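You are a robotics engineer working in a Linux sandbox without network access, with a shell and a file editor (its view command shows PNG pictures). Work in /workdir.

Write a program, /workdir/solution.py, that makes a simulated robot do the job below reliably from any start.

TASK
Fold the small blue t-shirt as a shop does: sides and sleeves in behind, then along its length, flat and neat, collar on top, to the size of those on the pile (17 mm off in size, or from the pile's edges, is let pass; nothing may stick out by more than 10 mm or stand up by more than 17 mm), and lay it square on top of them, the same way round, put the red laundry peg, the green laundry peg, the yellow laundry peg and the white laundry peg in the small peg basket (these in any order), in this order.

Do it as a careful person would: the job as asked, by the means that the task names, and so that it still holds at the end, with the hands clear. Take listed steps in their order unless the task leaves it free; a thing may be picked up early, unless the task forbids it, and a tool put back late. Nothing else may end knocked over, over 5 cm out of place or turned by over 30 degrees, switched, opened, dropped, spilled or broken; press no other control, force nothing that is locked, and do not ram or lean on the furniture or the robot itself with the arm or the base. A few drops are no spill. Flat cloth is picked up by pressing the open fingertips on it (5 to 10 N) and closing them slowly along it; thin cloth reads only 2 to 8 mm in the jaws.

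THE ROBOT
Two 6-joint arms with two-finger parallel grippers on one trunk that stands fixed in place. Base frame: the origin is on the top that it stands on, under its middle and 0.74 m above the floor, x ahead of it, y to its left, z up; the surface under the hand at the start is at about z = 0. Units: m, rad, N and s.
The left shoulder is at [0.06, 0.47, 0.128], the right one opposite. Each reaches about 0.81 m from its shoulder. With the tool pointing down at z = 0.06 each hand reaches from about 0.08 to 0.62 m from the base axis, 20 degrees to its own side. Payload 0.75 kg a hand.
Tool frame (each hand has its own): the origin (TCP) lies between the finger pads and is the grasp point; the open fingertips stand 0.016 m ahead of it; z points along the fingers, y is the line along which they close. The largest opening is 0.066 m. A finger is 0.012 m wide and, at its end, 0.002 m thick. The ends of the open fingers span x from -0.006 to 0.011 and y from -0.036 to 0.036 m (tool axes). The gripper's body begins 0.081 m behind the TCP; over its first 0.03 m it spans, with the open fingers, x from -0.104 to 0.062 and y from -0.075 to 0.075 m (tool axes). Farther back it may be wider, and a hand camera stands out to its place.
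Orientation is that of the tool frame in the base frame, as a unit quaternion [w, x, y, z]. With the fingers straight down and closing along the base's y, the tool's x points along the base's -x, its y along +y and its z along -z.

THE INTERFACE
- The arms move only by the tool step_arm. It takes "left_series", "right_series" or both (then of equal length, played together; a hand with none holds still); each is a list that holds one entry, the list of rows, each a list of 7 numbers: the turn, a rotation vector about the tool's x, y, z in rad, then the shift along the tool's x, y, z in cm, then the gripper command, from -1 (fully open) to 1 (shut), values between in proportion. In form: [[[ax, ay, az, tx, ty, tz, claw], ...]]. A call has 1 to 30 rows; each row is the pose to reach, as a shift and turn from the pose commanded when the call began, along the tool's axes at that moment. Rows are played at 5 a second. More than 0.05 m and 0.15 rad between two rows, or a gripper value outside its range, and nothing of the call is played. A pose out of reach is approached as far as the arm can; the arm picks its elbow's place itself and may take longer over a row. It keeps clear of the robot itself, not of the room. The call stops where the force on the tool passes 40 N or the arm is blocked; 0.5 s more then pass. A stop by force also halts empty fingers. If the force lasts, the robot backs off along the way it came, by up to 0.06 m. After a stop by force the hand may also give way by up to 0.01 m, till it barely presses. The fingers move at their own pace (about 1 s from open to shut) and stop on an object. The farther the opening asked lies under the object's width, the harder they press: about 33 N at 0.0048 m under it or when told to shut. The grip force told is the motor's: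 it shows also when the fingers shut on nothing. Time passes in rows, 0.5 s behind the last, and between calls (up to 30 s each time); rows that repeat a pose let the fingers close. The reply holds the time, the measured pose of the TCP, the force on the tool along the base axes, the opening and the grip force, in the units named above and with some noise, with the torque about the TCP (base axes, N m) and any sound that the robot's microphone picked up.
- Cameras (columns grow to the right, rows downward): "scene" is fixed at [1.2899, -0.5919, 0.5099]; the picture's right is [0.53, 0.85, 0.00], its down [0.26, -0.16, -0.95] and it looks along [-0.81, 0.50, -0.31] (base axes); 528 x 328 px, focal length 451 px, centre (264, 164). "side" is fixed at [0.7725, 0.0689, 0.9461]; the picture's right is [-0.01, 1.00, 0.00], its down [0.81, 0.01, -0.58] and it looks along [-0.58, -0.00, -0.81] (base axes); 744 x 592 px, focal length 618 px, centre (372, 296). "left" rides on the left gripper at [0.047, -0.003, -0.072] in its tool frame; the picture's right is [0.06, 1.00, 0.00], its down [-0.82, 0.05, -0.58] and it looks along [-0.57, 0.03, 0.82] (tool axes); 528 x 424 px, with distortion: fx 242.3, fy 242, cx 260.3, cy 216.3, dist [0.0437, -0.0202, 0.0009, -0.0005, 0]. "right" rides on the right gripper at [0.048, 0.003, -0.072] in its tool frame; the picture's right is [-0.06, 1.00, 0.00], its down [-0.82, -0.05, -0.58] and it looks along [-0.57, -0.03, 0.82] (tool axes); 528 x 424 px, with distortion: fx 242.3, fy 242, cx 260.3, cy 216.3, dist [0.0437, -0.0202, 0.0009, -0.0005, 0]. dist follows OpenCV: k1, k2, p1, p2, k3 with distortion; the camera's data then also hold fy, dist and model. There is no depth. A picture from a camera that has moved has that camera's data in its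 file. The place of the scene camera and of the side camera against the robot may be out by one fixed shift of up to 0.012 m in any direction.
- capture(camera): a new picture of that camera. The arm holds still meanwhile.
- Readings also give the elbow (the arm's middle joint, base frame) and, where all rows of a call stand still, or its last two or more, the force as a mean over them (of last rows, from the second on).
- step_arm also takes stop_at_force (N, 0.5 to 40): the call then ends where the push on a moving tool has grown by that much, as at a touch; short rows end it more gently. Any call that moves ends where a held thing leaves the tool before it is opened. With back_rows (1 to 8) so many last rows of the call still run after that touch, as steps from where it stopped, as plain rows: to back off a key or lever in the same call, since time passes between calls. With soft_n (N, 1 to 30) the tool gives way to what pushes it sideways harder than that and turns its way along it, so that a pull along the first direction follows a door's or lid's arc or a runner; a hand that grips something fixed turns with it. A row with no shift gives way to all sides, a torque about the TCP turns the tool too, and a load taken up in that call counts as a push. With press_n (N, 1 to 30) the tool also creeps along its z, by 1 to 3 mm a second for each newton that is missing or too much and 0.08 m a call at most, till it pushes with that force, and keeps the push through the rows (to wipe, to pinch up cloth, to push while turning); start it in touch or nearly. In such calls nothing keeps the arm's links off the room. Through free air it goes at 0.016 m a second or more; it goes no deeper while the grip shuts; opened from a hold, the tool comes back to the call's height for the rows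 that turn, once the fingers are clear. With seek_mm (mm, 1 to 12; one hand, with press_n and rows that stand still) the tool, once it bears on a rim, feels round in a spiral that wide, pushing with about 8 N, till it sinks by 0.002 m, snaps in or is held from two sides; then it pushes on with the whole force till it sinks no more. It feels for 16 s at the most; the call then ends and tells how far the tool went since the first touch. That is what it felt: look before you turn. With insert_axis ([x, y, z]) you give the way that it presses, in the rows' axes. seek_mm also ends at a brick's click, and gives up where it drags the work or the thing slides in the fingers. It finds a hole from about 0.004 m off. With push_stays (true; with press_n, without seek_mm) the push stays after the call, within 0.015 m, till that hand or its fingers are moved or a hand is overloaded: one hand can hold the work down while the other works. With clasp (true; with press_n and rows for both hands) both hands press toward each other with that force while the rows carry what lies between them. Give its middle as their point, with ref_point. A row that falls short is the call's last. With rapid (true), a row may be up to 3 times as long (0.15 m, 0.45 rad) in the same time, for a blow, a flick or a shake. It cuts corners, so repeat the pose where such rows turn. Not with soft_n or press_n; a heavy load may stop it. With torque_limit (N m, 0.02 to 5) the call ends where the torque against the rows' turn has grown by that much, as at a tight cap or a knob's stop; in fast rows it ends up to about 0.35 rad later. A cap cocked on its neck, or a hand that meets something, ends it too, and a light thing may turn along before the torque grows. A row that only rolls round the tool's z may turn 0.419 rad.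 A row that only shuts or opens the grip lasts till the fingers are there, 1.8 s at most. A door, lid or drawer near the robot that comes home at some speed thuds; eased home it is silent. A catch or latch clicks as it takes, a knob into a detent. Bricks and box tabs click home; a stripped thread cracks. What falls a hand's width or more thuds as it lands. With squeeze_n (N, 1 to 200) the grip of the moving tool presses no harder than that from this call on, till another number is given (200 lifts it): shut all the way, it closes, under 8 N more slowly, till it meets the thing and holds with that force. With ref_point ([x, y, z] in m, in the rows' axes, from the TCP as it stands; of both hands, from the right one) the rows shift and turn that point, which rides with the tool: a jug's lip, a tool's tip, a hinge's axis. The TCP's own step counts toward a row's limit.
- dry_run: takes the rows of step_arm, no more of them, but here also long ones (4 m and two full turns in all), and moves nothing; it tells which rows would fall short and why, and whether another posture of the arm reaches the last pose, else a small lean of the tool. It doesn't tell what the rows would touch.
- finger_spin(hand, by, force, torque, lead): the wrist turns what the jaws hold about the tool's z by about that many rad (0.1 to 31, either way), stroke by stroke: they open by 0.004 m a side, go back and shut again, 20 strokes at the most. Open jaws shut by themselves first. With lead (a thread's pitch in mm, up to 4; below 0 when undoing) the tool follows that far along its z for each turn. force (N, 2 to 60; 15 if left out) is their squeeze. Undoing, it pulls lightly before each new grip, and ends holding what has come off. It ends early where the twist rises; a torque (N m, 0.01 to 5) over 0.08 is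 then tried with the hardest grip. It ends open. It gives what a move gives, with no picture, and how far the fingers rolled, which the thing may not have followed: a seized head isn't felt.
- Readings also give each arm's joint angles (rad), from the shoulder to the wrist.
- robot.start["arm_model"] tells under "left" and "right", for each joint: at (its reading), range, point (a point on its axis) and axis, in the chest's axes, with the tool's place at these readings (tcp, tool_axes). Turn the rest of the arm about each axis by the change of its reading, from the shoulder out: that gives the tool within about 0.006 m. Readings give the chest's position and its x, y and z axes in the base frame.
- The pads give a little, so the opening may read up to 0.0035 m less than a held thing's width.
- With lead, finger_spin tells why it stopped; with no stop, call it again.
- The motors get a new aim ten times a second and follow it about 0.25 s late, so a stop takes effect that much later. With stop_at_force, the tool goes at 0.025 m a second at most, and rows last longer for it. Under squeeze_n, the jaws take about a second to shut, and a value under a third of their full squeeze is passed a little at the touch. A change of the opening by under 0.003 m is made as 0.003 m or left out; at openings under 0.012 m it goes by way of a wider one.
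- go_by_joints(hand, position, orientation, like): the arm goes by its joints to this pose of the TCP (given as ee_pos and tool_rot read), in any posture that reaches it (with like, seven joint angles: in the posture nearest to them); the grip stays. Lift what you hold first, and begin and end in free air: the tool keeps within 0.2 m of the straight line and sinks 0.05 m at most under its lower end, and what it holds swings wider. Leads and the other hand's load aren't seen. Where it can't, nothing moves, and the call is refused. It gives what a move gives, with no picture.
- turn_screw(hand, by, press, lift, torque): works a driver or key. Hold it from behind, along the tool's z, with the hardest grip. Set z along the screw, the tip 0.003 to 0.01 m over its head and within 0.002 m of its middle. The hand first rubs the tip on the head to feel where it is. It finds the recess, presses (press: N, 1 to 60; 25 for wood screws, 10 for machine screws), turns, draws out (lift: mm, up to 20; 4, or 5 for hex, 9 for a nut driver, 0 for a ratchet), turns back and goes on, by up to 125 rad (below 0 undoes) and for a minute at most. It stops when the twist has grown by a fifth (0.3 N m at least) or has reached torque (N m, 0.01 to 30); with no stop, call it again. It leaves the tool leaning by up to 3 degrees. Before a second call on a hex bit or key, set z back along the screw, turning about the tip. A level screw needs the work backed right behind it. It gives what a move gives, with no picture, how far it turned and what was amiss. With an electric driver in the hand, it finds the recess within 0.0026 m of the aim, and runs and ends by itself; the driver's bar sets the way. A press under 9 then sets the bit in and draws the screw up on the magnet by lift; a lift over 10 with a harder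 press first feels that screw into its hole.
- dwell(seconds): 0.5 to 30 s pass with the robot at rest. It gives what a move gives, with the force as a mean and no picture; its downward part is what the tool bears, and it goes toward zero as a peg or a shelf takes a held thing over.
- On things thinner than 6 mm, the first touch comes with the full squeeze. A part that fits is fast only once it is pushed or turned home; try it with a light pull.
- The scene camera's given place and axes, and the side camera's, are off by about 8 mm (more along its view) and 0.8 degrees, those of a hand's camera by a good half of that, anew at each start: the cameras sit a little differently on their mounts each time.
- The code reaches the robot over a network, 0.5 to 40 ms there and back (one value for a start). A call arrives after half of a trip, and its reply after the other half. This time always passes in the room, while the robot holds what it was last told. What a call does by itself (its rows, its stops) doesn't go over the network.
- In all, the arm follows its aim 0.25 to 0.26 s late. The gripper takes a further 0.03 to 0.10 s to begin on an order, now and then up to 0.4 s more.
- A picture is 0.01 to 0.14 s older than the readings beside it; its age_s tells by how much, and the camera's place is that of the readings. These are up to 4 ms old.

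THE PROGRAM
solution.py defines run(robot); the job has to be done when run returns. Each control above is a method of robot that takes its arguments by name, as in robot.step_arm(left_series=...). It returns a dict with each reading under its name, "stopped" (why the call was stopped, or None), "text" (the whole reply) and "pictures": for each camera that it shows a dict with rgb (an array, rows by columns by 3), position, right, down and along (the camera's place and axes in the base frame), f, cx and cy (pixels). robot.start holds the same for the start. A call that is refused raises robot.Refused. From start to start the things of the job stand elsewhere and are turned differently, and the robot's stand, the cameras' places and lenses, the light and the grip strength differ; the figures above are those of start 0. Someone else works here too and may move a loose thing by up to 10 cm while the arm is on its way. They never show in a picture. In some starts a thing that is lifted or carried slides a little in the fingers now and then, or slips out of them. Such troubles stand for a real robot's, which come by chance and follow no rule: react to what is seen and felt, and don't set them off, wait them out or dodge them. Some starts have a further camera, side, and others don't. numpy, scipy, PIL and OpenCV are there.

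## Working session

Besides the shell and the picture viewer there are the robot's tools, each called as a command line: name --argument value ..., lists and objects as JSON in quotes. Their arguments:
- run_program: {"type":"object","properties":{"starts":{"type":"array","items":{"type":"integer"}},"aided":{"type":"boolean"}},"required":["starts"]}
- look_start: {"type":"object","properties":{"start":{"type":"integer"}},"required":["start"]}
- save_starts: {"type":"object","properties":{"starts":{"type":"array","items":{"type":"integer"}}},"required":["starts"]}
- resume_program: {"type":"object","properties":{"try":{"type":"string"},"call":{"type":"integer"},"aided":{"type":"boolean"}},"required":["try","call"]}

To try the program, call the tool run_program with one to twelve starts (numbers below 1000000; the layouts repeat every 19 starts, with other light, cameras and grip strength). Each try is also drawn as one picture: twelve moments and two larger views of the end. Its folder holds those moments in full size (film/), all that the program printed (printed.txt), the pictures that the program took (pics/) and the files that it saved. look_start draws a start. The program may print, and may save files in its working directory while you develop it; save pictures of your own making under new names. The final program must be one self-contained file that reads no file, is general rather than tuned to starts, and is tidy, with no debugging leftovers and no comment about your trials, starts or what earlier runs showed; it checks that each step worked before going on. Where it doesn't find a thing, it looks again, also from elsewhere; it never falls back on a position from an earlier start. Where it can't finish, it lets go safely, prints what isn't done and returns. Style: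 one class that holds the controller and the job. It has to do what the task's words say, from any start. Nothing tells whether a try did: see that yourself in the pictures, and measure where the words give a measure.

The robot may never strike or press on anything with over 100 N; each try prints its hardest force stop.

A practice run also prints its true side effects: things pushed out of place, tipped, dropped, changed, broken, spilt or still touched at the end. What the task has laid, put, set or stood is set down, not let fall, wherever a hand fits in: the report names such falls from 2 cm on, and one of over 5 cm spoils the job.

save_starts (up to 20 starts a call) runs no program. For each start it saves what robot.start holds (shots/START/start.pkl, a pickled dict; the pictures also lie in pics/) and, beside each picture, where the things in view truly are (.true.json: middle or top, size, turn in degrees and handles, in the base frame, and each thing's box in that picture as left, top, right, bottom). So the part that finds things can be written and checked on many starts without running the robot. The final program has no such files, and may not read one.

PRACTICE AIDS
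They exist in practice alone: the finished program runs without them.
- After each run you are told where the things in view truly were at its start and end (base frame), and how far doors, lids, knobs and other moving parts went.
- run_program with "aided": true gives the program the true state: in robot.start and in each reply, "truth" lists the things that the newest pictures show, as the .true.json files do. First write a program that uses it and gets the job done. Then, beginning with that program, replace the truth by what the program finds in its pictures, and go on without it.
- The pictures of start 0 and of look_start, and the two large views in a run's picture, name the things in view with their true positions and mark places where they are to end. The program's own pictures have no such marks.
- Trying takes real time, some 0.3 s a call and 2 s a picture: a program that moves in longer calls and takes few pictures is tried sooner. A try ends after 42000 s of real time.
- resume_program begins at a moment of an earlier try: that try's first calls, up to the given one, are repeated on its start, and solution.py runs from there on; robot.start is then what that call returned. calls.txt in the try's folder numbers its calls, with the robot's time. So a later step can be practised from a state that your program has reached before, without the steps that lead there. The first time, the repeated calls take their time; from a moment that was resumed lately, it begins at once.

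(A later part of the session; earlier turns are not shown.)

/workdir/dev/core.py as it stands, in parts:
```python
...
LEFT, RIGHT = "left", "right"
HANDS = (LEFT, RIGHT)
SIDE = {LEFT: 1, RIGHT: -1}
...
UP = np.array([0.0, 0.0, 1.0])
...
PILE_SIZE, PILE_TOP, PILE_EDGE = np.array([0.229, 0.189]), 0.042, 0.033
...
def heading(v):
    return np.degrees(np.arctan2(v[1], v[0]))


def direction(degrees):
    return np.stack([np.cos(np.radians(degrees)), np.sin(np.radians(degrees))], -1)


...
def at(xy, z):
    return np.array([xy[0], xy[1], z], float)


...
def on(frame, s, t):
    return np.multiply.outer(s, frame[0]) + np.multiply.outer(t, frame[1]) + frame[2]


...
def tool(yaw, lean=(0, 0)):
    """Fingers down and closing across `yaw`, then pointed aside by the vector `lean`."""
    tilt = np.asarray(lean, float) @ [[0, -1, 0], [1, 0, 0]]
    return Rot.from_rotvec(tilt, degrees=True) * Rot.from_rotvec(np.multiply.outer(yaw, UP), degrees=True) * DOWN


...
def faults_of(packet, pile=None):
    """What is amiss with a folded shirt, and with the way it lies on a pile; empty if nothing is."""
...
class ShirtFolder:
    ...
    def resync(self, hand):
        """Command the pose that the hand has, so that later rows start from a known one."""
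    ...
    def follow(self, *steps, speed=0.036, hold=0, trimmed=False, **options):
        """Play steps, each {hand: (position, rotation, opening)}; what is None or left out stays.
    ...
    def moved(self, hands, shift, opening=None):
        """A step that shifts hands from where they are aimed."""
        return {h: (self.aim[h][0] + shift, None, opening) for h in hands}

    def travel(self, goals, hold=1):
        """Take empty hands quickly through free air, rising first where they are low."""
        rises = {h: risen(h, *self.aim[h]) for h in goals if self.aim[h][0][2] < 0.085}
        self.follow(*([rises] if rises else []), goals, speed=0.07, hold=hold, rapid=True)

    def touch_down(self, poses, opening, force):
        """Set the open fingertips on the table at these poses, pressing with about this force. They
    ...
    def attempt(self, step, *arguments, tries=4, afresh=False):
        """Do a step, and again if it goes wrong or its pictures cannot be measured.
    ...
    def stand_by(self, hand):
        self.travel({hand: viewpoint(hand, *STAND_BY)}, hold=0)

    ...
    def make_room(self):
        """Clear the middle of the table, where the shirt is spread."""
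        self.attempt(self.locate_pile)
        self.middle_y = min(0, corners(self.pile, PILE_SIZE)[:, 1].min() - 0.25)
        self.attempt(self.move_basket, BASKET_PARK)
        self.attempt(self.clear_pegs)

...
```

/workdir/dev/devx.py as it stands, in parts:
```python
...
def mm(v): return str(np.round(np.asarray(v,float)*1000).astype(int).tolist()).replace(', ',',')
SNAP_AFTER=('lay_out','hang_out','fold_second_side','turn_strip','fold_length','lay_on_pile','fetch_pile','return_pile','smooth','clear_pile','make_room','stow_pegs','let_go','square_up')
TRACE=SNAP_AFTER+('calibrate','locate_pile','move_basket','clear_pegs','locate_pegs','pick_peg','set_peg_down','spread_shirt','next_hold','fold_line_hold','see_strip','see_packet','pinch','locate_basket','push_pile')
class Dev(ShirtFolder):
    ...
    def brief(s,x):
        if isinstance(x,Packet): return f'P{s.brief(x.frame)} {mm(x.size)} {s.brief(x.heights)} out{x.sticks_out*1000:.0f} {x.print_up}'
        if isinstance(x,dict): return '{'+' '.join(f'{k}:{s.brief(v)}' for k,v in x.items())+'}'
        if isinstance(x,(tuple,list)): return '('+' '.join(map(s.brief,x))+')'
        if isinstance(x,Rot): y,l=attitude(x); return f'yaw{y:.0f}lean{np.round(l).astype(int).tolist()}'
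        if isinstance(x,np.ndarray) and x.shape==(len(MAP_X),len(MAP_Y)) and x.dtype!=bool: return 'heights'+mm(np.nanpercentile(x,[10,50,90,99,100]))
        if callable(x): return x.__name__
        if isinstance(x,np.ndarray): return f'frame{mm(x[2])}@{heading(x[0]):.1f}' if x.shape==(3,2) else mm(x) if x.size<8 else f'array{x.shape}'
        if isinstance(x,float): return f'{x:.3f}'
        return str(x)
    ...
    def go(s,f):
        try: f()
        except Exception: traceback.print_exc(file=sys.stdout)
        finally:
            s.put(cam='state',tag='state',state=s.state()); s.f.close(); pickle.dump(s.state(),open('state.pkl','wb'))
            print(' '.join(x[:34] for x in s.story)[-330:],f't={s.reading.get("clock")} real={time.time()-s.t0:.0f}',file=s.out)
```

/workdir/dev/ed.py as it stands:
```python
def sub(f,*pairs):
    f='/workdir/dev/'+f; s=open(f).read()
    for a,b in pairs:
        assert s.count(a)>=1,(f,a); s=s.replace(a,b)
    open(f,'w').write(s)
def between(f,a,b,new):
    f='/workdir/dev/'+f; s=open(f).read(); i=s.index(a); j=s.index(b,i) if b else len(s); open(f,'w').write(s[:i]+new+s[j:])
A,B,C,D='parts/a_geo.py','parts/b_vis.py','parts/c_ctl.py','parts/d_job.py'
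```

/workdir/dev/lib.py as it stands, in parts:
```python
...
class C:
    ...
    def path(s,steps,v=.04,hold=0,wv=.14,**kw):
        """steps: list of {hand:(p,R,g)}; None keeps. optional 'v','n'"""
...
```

```bash
cd /workdir; python3 - <<'E'
import sys; sys.path.insert(0,'dev')
from ed import *
sub('devx.py',("'let_go','square_up')","'let_go','line_up')"),("'locate_basket','push_pile')","'locate_basket','push_pile','see_middle')"),("out{x.sticks_out*1000:.0f} ","out{x.sticks_out*1000:.0f} ledges{mm(list(x.ledges.values()))} "))
E
cat > solution.py <<'E'
import sys; sys.path.insert(0,'/workdir/dev')
from devx import *
class X(Dev):
    def make_neat(s,spot,pile=None):
        if pile is None: return super().make_neat(spot)
        s.packet=s.attempt(s.smooth,spot,PILE_TOP); print('RESULT',faults_of(s.packet,pile) or 'ok'); s.story.append('='+(faults_of(s.packet,pile) or 'ok'))
    def shove(s,packet,by):
        f=packet.frame; a=heading(f[0])
        s.travel({h:(at(on(f,-.06,.13*SIDE[h]),.2),tool(a-90*SIDE[h],28*direction(a-90*SIDE[h]))) for h in HANDS},hold=0)
        s.touch_down({h:(at(on(f,.06-packet.size[0]/2,.062*SIDE[h]),PILE_TOP+.012),tool(a-90*SIDE[h],28*direction(a-90*SIDE[h]))) for h in HANDS},.024,5)
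        s.follow(s.moved(HANDS,at(by*f[1],0)),speed=.005,hold=1,trimmed=True,press_n=3); s.follow(s.moved(HANDS,.09*UP),trimmed=True)
        for h in HANDS: s.resync(h)
        s.follow({h:(at(on(f,-.06,.15*SIDE[h]),.2),) for h in HANDS})
def run(robot):
    c=X(robot); c.cap=7500
    def job():
        c.attempt(c.calibrate); c.make_room(); c.attempt(c.fold_and_stack,tries=2,afresh=True)
        by=.018*(1 if c.start%2 else -1); print('SHOVE',by); c.shove(c.packet,by); c.make_neat(c.pile[2],c.pile); c.stand_by(LEFT)
    c.go(job)
E
```

```text
(no output)
```

run_program --starts '[186,187,188,189,190,191,192,193,194,195,196,197]' --aided true

```text
start 186: the program ran to its end; ended at 871 s after 576 calls; force stops 0; side effects: none; picture: runs/041_start186/film.png
truly, at the start (base frame, m): small blue t-shirt middle [0.255, 0.1, 0.033], its own corners (two of the hem, then the upper outer ends) [[0.256, 0.034, 0.002], [0.272, 0.063, 0.001], [0.232, 0.171, 0.001], [0.287, 0.023, 0.001]], the middle of its top edge [0.223, 0.054, 0.031], 21% lying open; red laundry peg middle [0.206, -0.41, 0.008], turned 52.0 degrees; small peg basket top [0.111, -0.248, 0.006], turned -82.0 degrees; green laundry peg middle [0.352, -0.405, 0.008], turned 150.0 degrees; yellow laundry peg middle [0.332, -0.185, 0.008], turned 141.0 degrees; white laundry peg middle [0.344, -0.305, 0.008], turned 79.0 degrees; folded yellow t-shirt middle [0.297, 0.403, 0.031], turned 86.0 degrees; folded cream t-shirt middle [0.287, 0.404, 0.01], turned 83.0 degrees; small peg basket middle [0.111, -0.248, 0.027], turned 98.0 degrees
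truly, at the end (base frame, m): small blue t-shirt middle [0.176, 0.015, 0.017], its own corners (two of the hem, then the upper outer ends) [[0.1, 0.007, 0.014], [0.093, 0.039, 0.015], [0.14, -0.047, 0.024], [0.178, -0.029, 0.011]], the middle of its top edge [0.156, 0.02, 0.04], 22% lying open; red laundry peg middle [0.206, -0.41, 0.008], turned 52.0 degrees; small peg basket top [-0.071, -0.225, 0.006], turned -69.0 degrees; green laundry peg middle [0.352, -0.405, 0.008], turned 150.0 degrees; yellow laundry peg middle [0.298, -0.479, 0.008], turned 90.0 degrees; white laundry peg middle [0.264, -0.473, 0.008], turned -90.0 degrees; small peg basket middle [-0.071, -0.225, 0.027], turned 111.0 degrees
make | tip ends hem fold fold turn fold smoo !something stands up | tip ends tips !pinch:the fingers are empty tips tip ends side side tip ends side fold fold turn fold !see_packet:the folded shirt is no t=871.1 real=5854

start 187: the program ran to its end; ended at 655 s after 497 calls; force stops 0; side effects: ww pile was pushed out of place; picture: runs/041_start187/film.png
truly, at the start (base frame, m): small blue t-shirt middle [0.203, 0.155, 0.033], its own corners (two of the hem, then the upper outer ends) [[0.183, 0.091, 0.002], [0.207, 0.114, 0.001], [0.202, 0.229, 0.001], [0.21, 0.072, 0.001]], the middle of its top edge [0.158, 0.12, 0.03], 20% lying open; red laundry peg middle [0.314, -0.333, 0.008], turned 53.0 degrees; small peg basket top [0.191, -0.117, 0.006], turned -52.0 degrees; green laundry peg middle [0.404, -0.247, 0.008], turned -86.0 degrees; yellow laundry peg middle [0.474, -0.208, 0.008], turned 111.0 degrees; white laundry peg middle [0.39, -0.015, 0.008], turned -35.0 degrees; small peg basket middle [0.191, -0.117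, 0.027], turned 128.0 degrees; folded yellow t-shirt middle [0.307, 0.403, 0.031], turned 75.0 degrees; folded cream t-shirt middle [0.297, 0.403, 0.01], turned 72.0 degrees
truly, at the end (base frame, m): small blue t-shirt middle [0.446, 0.013, 0.054], its own corners (two of the hem, then the upper outer ends) [[0.371, -0.024, 0.05], [0.371, 0.04, 0.046], [0.373, -0.026, 0.06], [0.435, 0.038, 0.057]], the middle of its top edge [0.327, -0.002, 0.043], 28% lying open; red laundry peg middle [0.268, -0.47, 0.008], turned -85.0 degrees; small peg basket top [-0.074, -0.22, 0.006], turned -45.0 degrees; green laundry peg middle [0.301, -0.47, 0.008], turned 88.0 degrees; yellow laundry peg middle [0.338, -0.471, 0.008], turned -89.0 degrees; white laundry peg middle [0.373, -0.472, 0.008], turned -89.0 degrees
make | tip ends !pinch:the fingers are empty ends tips hem fold fold turn fold smoo fetc lay_ line smoo =ok line smoo =it is not square on the pile t=654.8 real=3824

start 188: the program ran to its end; ended at 681 s after 542 calls; force stops 0; side effects: ww pile was pushed out of place; picture: runs/041_start188/film.png
truly, at the start (base frame, m): small blue t-shirt middle [0.274, 0.116, 0.033], its own corners (two of the hem, then the upper outer ends) [[0.281, 0.05, 0.002], [0.295, 0.08, 0.001], [0.244, 0.184, 0.001], [0.314, 0.042, 0.001]], the middle of its top edge [0.247, 0.066, 0.03], 21% lying open; red laundry peg middle [0.403, -0.404, 0.008], turned -75.0 degrees; small peg basket top [0.182, -0.211, 0.006], turned -104.0 degrees; green laundry peg middle [0.405, -0.317, 0.008], turned -138.0 degrees; yellow laundry peg middle [0.437, -0.183, 0.008], turned -147.0 degrees; white laundry peg middle [0.232, -0.041, 0.008], turned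 -24.0 degrees; small peg basket middle [0.182, -0.211, 0.027], turned 76.0 degrees
truly, at the end (base frame, m): small blue t-shirt middle [0.453, -0.016, 0.054], its own corners (two of the hem, then the upper outer ends) [[0.374, -0.048, 0.048], [0.378, 0.027, 0.052], [0.443, 0.03, 0.051], [0.396, 0.038, 0.056]], the middle of its top edge [0.334, -0.027, 0.043], 28% lying open; red laundry peg middle [0.251, -0.474, 0.008], turned -92.0 degrees; small peg basket top [-0.085, -0.202, 0.006], turned -107.0 degrees; green laundry peg middle [0.284, -0.474, 0.008], turned 89.0 degrees; yellow laundry peg middle [0.32, -0.476, 0.008], turned 88.0 degrees; white laundry peg middle [0.354, -0.475, 0.008], turned 88.0 degrees
make | tip ends side fold fold turn fold smoo fetc lay_ line line smoo =ok line smoo =ok t=681.1 real=3547

start 189: the program ran to its end; ended at 708 s after 564 calls; force stops 0; side effects: ww pile was pushed out of place; picture: runs/041_start189/film.png
truly, at the start (base frame, m): small blue t-shirt middle [0.306, 0.066, 0.033], its own corners (two of the hem, then the upper outer ends) [[0.323, 0.002, 0.002], [0.332, 0.034, 0.001], [0.265, 0.129, 0.001], [0.356, 0.0, 0.001]], the middle of its top edge [0.287, 0.013, 0.03], 21% lying open; red laundry peg middle [0.353, -0.501, 0.008], turned 73.0 degrees; small peg basket top [0.147, -0.229, 0.006], turned -125.0 degrees; green laundry peg middle [0.381, -0.283, 0.008], turned 172.0 degrees; yellow laundry peg middle [0.461, -0.333, 0.008], turned -110.0 degrees; white laundry peg middle [0.381, -0.109, 0.008], turned -6.0 degrees; folded yellow t-shirt middle [0.264, 0.312, 0.031], turned 79.0 degrees; folded cream t-shirt middle [0.254, 0.314, 0.01], turned 76.0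 degrees; small peg basket middle [0.147, -0.229, 0.027], turned 55.0 degrees
truly, at the end (base frame, m): small blue t-shirt middle [0.46, 0.009, 0.054], its own corners (two of the hem, then the upper outer ends) [[0.379, -0.01, 0.055], [0.385, 0.032, 0.047], [0.397, -0.031, 0.062], [0.486, 0.013, 0.047]], the middle of its top edge [0.343, -0.003, 0.043], 27% lying open; red laundry peg middle [0.353, -0.501, 0.008], turned 73.0 degrees; small peg basket top [-0.078, -0.219, 0.006], turned -117.0 degrees; green laundry peg middle [0.291, -0.477, 0.008], turned 87.0 degrees; yellow laundry peg middle [0.255, -0.474, 0.008], turned 88.0 degrees; white laundry peg middle [0.403, -0.478, 0.008], turned -90.0 degrees
make | tip ends tips hem fold fold turn fold smoo fetc !lay_on_pile:the fingers do not ho lay_ line smoo =ok line smoo =ok t=708.0 real=4049

start 190: the program ran to its end; ended at 689 s after 528 calls; force stops 0; side effects: ww pile was pushed out of place; picture: runs/041_start190/film.png
truly, at the start (base frame, m): small blue t-shirt middle [0.311, 0.153, 0.033], its own corners (two of the hem, then the upper outer ends) [[0.331, 0.09, 0.002], [0.338, 0.123, 0.001], [0.267, 0.213, 0.001], [0.365, 0.09, 0.001]], the middle of its top edge [0.294, 0.099, 0.03], 21% lying open; red laundry peg middle [0.371, -0.389, 0.008], turned 164.0 degrees; small peg basket top [0.159, -0.218, 0.006], turned -94.0 degrees; green laundry peg middle [0.336, -0.3, 0.008], turned -18.0 degrees; yellow laundry peg middle [0.319, -0.204, 0.008], turned -151.0 degrees; white laundry peg middle [0.436, -0.054, 0.008], turned 111.0 degrees; folded yellow t-shirt middle [0.314, 0.522, 0.031], turned 93.0 degrees; folded cream t-shirt middle [0.303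, 0.516, 0.01], turned 91.0 degrees; small peg basket middle [0.159, -0.218, 0.027], turned 86.0 degrees
truly, at the end (base frame, m): small blue t-shirt middle [0.455, -0.014, 0.053], its own corners (two of the hem, then the upper outer ends) [[0.374, -0.059, 0.048], [0.408, 0.012, 0.056], [0.406, -0.063, 0.052], [0.4, 0.038, 0.061]], the middle of its top edge [0.332, -0.023, 0.043], 29% lying open; red laundry peg middle [0.371, -0.389, 0.008], turned 164.0 degrees; small peg basket top [-0.075, -0.201, 0.006], turned -97.0 degrees; green laundry peg middle [0.264, -0.476, 0.008], turned -92.0 degrees; yellow laundry peg middle [0.296, -0.475, 0.008], turned 90.0 degrees; white laundry peg middle [0.333, -0.471, 0.008], turned -91.0 degrees
make | tip tip ends tips side fold fold turn fold smoo fetc lay_ line smoo =ok line smoo =ok t=688.7 real=3768

start 191: the program ran to its end; ended at 838 s after 629 calls; force stops 0; side effects: ww pile was pushed out of place; picture: runs/041_start191/film.png
truly, at the start (base frame, m): small blue t-shirt middle [0.305, 0.146, 0.033], its own corners (two of the hem, then the upper outer ends) [[0.278, 0.086, 0.002], [0.305, 0.105, 0.001], [0.313, 0.22, 0.001], [0.302, 0.063, 0.001]], the middle of its top edge [0.257, 0.117, 0.03], 20% lying open; red laundry peg middle [0.445, -0.387, 0.008], turned -99.0 degrees; small peg basket top [0.25, -0.341, 0.006], turned -93.0 degrees; green laundry peg middle [0.278, -0.211, 0.008], turned -173.0 degrees; yellow laundry peg middle [0.457, -0.208, 0.008], turned 3.0 degrees; white laundry peg middle [0.322, -0.077, 0.008], turned -86.0 degrees; folded yellow t-shirt middle [0.317, 0.43, 0.031], turned 91.0 degrees; small peg basket middle [0.25, -0.341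, 0.027], turned 87.0 degrees; folded cream t-shirt middle [0.307, 0.426, 0.01], turned 89.0 degrees
truly, at the end (base frame, m): small blue t-shirt middle [0.45, 0.002, 0.053], its own corners (two of the hem, then the upper outer ends) [[0.368, -0.029, 0.049], [0.365, 0.03, 0.049], [0.406, -0.062, 0.058], [0.439, -0.058, 0.05]], the middle of its top edge [0.33, 0.016, 0.043], 28% lying open; red laundry peg middle [0.257, -0.475, 0.008], turned 92.0 degrees; green laundry peg middle [0.29, -0.477, 0.008], turned 88.0 degrees; yellow laundry peg middle [0.327, -0.477, 0.008], turned -89.0 degrees; white laundry peg middle [0.36, -0.476, 0.008], turned 91.0 degrees
make | tip ends side side tip ends side hem fold fold turn fold smoo fetc lay_ line smoo =something sticks out line smoo =ok t=837.6 real=4902

start 192: the program ran to its end; ended at 630 s after 483 calls; force stops 0; side effects: ww pile was pushed out of place; picture: runs/041_start192/film.png
truly, at the start (base frame, m): small blue t-shirt middle [0.247, 0.202, 0.033], its own corners (two of the hem, then the upper outer ends) [[0.261, 0.137, 0.002], [0.271, 0.169, 0.001], [0.209, 0.266, 0.001], [0.294, 0.133, 0.001]], the middle of its top edge [0.225, 0.15, 0.03], 21% lying open; red laundry peg middle [0.335, -0.279, 0.008], turned -86.0 degrees; small peg basket top [0.127, -0.208, 0.006], turned -119.0 degrees; green laundry peg middle [0.438, -0.296, 0.008], turned 90.0 degrees; yellow laundry peg middle [0.416, -0.207, 0.008], turned 164.0 degrees; white laundry peg middle [0.352, -0.095, 0.008], turned 177.0 degrees; small peg basket middle [0.127, -0.208, 0.027], turned 61.0 degrees
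truly, at the end (base frame, m): small blue t-shirt middle [0.455, 0.011, 0.055], its own corners (two of the hem, then the upper outer ends) [[0.372, -0.026, 0.052], [0.381, 0.025, 0.049], [0.38, -0.028, 0.063], [0.481, 0.013, 0.046]], the middle of its top edge [0.337, -0.01, 0.043], 26% lying open; red laundry peg middle [0.308, -0.471, 0.008], turned 89.0 degrees; small peg basket top [-0.064, -0.222, 0.006], turned -105.0 degrees; green laundry peg middle [0.272, -0.472, 0.008], turned -90.0 degrees; yellow laundry peg middle [0.343, -0.472, 0.008], turned 90.0 degrees; white laundry peg middle [0.379, -0.47, 0.008], turned 89.0 degrees; folded yellow t-shirt middle [0.442, 0.015, 0.031], turned 92.0 degrees
make | tip ends hem fold fold turn fold smoo fetc lay_ line smoo =ok line smoo =ok t=629.5 real=3602

start 193: the program ran to its end; ended at 1210 s after 891 calls; force stops 0; side effects: ww pile was pushed out of place; picture: runs/041_start193/film.png
truly, at the start (base frame, m): small blue t-shirt middle [0.346, 0.126, 0.033], its own corners (two of the hem, then the upper outer ends) [[0.372, 0.065, 0.002], [0.376, 0.098, 0.001], [0.297, 0.182, 0.001], [0.405, 0.067, 0.001]], the middle of its top edge [0.335, 0.071, 0.03], 21% lying open; red laundry peg middle [0.318, -0.419, 0.008], turned 63.0 degrees; small peg basket top [0.205, -0.214, 0.006], turned -111.0 degrees; green laundry peg middle [0.4, -0.315, 0.008], turned 82.0 degrees; yellow laundry peg middle [0.394, -0.218, 0.008], turned 173.0 degrees; white laundry peg middle [0.403, -0.15, 0.008], turned -53.0 degrees; folded yellow t-shirt middle [0.359, 0.476, 0.031], turned 100.0 degrees; folded cream t-shirt middle [0.348, 0.464, 0.01], turned 97.0 degrees; small peg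 basket middle [0.205, -0.214, 0.027], turned 69.0 degrees
truly, at the end (base frame, m): small blue t-shirt middle [0.452, -0.011, 0.054], its own corners (two of the hem, then the upper outer ends) [[0.377, -0.044, 0.052], [0.372, 0.018, 0.05], [0.475, -0.002, 0.046], [0.391, 0.035, 0.059]], the middle of its top edge [0.338, -0.001, 0.032], 27% lying open; red laundry peg middle [0.318, -0.419, 0.008], turned 63.0 degrees; small peg basket top [-0.076, -0.222, 0.006], turned -105.0 degrees; green laundry peg middle [0.259, -0.482, 0.008], turned -92.0 degrees; yellow laundry peg middle [0.343, -0.483, 0.008], turned 89.0 degrees; white laundry peg middle [0.38, -0.476, 0.008], turned 86.0 degrees
make | tip ends side hem fold fold turn fold smoo !it is not of the pile's size | tip ends tips !pinch:the fingers are empty tips side side tip ends hem fold side fold fold turn fold smoo fetc lay_ line line line smoo =ok line line line smoo =ok t=1210.3 real=6697

start 194: the program ran to its end; ended at 770 s after 580 calls; force stops 0; side effects: ww pile was pushed out of place; picture: runs/041_start194/film.png
truly, at the start (base frame, m): small blue t-shirt middle [0.237, 0.077, 0.033], its own corners (two of the hem, then the upper outer ends) [[0.242, 0.011, 0.002], [0.257, 0.041, 0.001], [0.209, 0.146, 0.001], [0.274, 0.003, 0.001]], the middle of its top edge [0.208, 0.028, 0.03], 21% lying open; red laundry peg middle [0.413, -0.316, 0.008], turned -35.0 degrees; small peg basket top [0.163, -0.274, 0.006], turned -90.0 degrees; green laundry peg middle [0.445, -0.25, 0.008], turned -179.0 degrees; yellow laundry peg middle [0.312, -0.277, 0.008], turned 157.0 degrees; white laundry peg middle [0.407, -0.107, 0.008], turned 53.0 degrees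; folded yellow t-shirt middle [0.365, 0.508, 0.031], turned 101.0 degrees; folded cream t-shirt middle [0.354, 0.496, 0.01], turned 98.0 degrees; small peg basket middle [0.163, -0.274, 0.027], turned 90.0 degrees
truly, at the end (base frame, m): small blue t-shirt middle [0.445, 0.004, 0.053], its own corners (two of the hem, then the upper outer ends) [[0.37, -0.046, 0.051], [0.366, 0.018, 0.048], [0.397, -0.044, 0.056], [0.42, -0.023, 0.049]], the middle of its top edge [0.327, 0.016, 0.043], 28% lying open; red laundry peg middle [0.26, -0.474, 0.008], turned -87.0 degrees; green laundry peg middle [0.334, -0.475, 0.008], turned 91.0 degrees; yellow laundry peg middle [0.299, -0.472, 0.008], turned 91.0 degrees; white laundry peg middle [0.366, -0.473, 0.008], turned -87.0 degrees
make | tip ends tips hem fold side fold fold turn fold smoo fetc lay_ line smoo =ok line smoo =ok t=769.5 real=4467

start 195: the program ran to its end; ended at 956 s after 719 calls; force stops 0; side effects: ww pile was pushed out of place; picture: runs/041_start195/film.png
truly, at the start (base frame, m): small blue t-shirt middle [0.328, 0.038, 0.033], its own corners (two of the hem, then the upper outer ends) [[0.343, -0.027, 0.002], [0.353, 0.005, 0.001], [0.29, 0.102, 0.001], [0.376, -0.031, 0.001]], the middle of its top edge [0.307, -0.015, 0.03], 21% lying open; red laundry peg middle [0.331, -0.476, 0.008], turned -37.0 degrees; small peg basket top [0.107, -0.212, 0.006], turned -65.0 degrees; green laundry peg middle [0.42, -0.399, 0.008], turned 154.0 degrees; yellow laundry peg middle [0.277, -0.331, 0.008], turned -86.0 degrees; white laundry peg middle [0.415, -0.293, 0.008], turned 114.0 degrees; folded yellow t-shirt middle [0.303, 0.367, 0.031], turned 90.0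 degrees; folded cream t-shirt middle [0.293, 0.364, 0.01], turned 87.0 degrees; small peg basket middle [0.107, -0.212, 0.027], turned 115.0 degrees
truly, at the end (base frame, m): small blue t-shirt middle [0.447, 0.02, 0.054], its own corners (two of the hem, then the upper outer ends) [[0.362, -0.03, 0.047], [0.371, 0.061, 0.049], [0.39, -0.026, 0.065], [0.476, -0.012, 0.047]], the middle of its top edge [0.327, 0.016, 0.043], 28% lying open; red laundry peg middle [0.331, -0.476, 0.008], turned -37.0 degrees; small peg basket top [-0.077, -0.199, 0.006], turned -70.0 degrees; green laundry peg middle [0.42, -0.399, 0.008], turned 154.0 degrees; yellow laundry peg middle [0.396, -0.47, 0.008], turned 92.0 degrees; white laundry peg middle [0.486, -0.47, 0.008], turned -90.0 degrees
make | tip ends tips hem fold fold turn !see_middle:the cloth is not where !see_strip:the sides are not folde | tip !pinch:the fingers are empty tip ends hem hem fold fold turn fold smoo fetc lay_ line line line smoo =it is not square on the pile line smoo =it is not square on the pile t=956.0 real=5915

start 196: the program ran to its end; ended at 1108 s after 760 calls; force stops 0; side effects: ww pile was pushed out of place; picture: runs/041_start196/film.png
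truly, at the start (base frame, m): small blue t-shirt middle [0.294, 0.206, 0.033], its own corners (two of the hem, then the upper outer ends) [[0.309, 0.141, 0.002], [0.319, 0.173, 0.001], [0.256, 0.27, 0.001], [0.342, 0.137, 0.001]], the middle of its top edge [0.273, 0.153, 0.031], 21% lying open; red laundry peg middle [0.392, -0.358, 0.008], turned 178.0 degrees; small peg basket top [0.207, -0.194, 0.006], turned -74.0 degrees; green laundry peg middle [0.435, -0.269, 0.008], turned -174.0 degrees; yellow laundry peg middle [0.433, -0.178, 0.008], turned -12.0 degrees; white laundry peg middle [0.424, 0.032, 0.008], turned -179.0 degrees; small peg basket middle [0.207, -0.194, 0.027], turned 106.0 degrees
truly, at the end (base frame, m): small blue t-shirt middle [0.444, -0.012, 0.053], its own corners (two of the hem, then the upper outer ends) [[0.358, -0.033, 0.049], [0.365, 0.019, 0.051], [0.388, -0.063, 0.051], [0.395, 0.049, 0.055]], the middle of its top edge [0.326, -0.028, 0.043], 27% lying open; red laundry peg middle [0.259, -0.475, 0.008], turned 89.0 degrees; small peg basket top [-0.074, -0.216, 0.006], turned -70.0 degrees; green laundry peg middle [0.295, -0.475, 0.008], turned 91.0 degrees; yellow laundry peg middle [0.33, -0.474, 0.008], turned -91.0 degrees; white laundry peg middle [0.363, -0.478, 0.008], turned -89.0 degrees
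make | tip ends tips hem fold !pinch:the move ended early (stopp side side tip ends !lay_out:the move ended early (sto ends side side tip ends tips !pinch:the fingers are empty hem hem fold !spread_shirt:the shirt does not c | side hem fold fold turn fold smoo fetc lay_ line smoo =ok line smoo =ok t=1108.2 real=6504

start 197: the program ran to its end; ended at 732 s after 583 calls; force stops 0; side effects: ww pile was pushed out of place; picture: runs/041_start197/film.png
truly, at the start (base frame, m): small blue t-shirt middle [0.302, 0.192, 0.033], its own corners (two of the hem, then the upper outer ends) [[0.31, 0.127, 0.002], [0.323, 0.157, 0.001], [0.27, 0.26, 0.001], [0.342, 0.12, 0.001]], the middle of its top edge [0.275, 0.142, 0.031], 20% lying open; red laundry peg middle [0.283, -0.188, 0.008], turned -127.0 degrees; small peg basket top [0.135, -0.188, 0.006], turned -95.0 degrees; green laundry peg middle [0.424, -0.253, 0.008], turned 171.0 degrees; yellow laundry peg middle [0.457, -0.17, 0.008], turned 161.0 degrees; white laundry peg middle [0.418, 0.057, 0.008], turned -70.0 degrees; small peg basket middle [0.135, -0.188, 0.027], turned 85.0 degrees; folded yellow t-shirt middle [0.337, 0.403, 0.031], turned 89.0 degrees; folded cream t-shirt middle [0.327, 0.401, 0.01], turned 86.0 degrees
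truly, at the end (base frame, m): small blue t-shirt middle [0.455, 0.025, 0.054], its own corners (two of the hem, then the upper outer ends) [[0.374, 0.014, 0.052], [0.377, 0.06, 0.048], [0.396, -0.017, 0.065], [0.486, 0.013, 0.05]], the middle of its top edge [0.339, 0.006, 0.043], 26% lying open; red laundry peg middle [0.297, -0.473, 0.008], turned 94.0 degrees; small peg basket top [-0.083, -0.199, 0.006], turned -102.0 degrees; green laundry peg middle [0.262, -0.471, 0.008], turned 91.0 degrees; yellow laundry peg middle [0.333, -0.473, 0.008], turned 90.0 degrees; white laundry peg middle [0.365, -0.472, 0.008], turned 88.0 degrees; folded yellow t-shirt middle [0.444, 0.02, 0.031], turned 91.0 degrees
make | tip ends !pinch:the fingers are empty ends hem fold fold turn fold smoo fetc lay_ line line smoo =ok line smoo =it is not square on the pile t=731.8 real=4364
```

```bash
cd /workdir; ls dev | head -100; ls runs | tail -15; wc -l dev/parts/*.py
```

```text
__pycache__
a.png
a1.png
a2.png
b.png
ba.py
ba_005_start0.pkl
ba_005_start19.pkl
ba_005_start3.pkl
ba_005_start38.pkl
ba_005_start6.pkl
core.py
core_038.py
core_old.py
cv.py
devx.py
devx_old.py
e40.py
e41.py
e42.py
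e50.py
e60.py
ed.py
eq.py
ex.py
fake.py
fake2.py
fs.py
g.py
hm.py
hv.py
lib.py
m.py
mk.sh
mont.py
off.py
parts
parts_023
parts_025
parts_033
parts_033b
parts_034
parts_037
parts_038
parts_039
parts_040
piles.pkl
pl.py
pure.py
pv.py
rec.py
refcam.pkl
slabs.py
st.py
stacks.pkl
t.py
t1.py
t2.py
t3.py
t30.py
t31.py
t32.py
t33.py
t34.py
t35.py
t36.py
t37.py
t38.py
t39.py
t4.py
t40.py
t41.py
t42.py
t43.py
t44.py
t45.py
t46.py
t47.py
t48.py
t49.py
t5.py
t50.py
t51.py
t52.py
t53.py
t54.py
t55.py
t6.py
t7.py
t8.py
t9.py
truth.txt
v.py
w.py
040_start183
040_start184
040_start185
041_start186
041_start187
041_start188
041_start189
041_start190
041_start191
041_start192
041_start193
041_start194
041_start195
041_start196
041_start197
  375 dev/parts/a_geo.py
  481 dev/parts/b_vis.py
  272 dev/parts/c_ctl.py
  652 dev/parts/d_job.py
 1780 total
```

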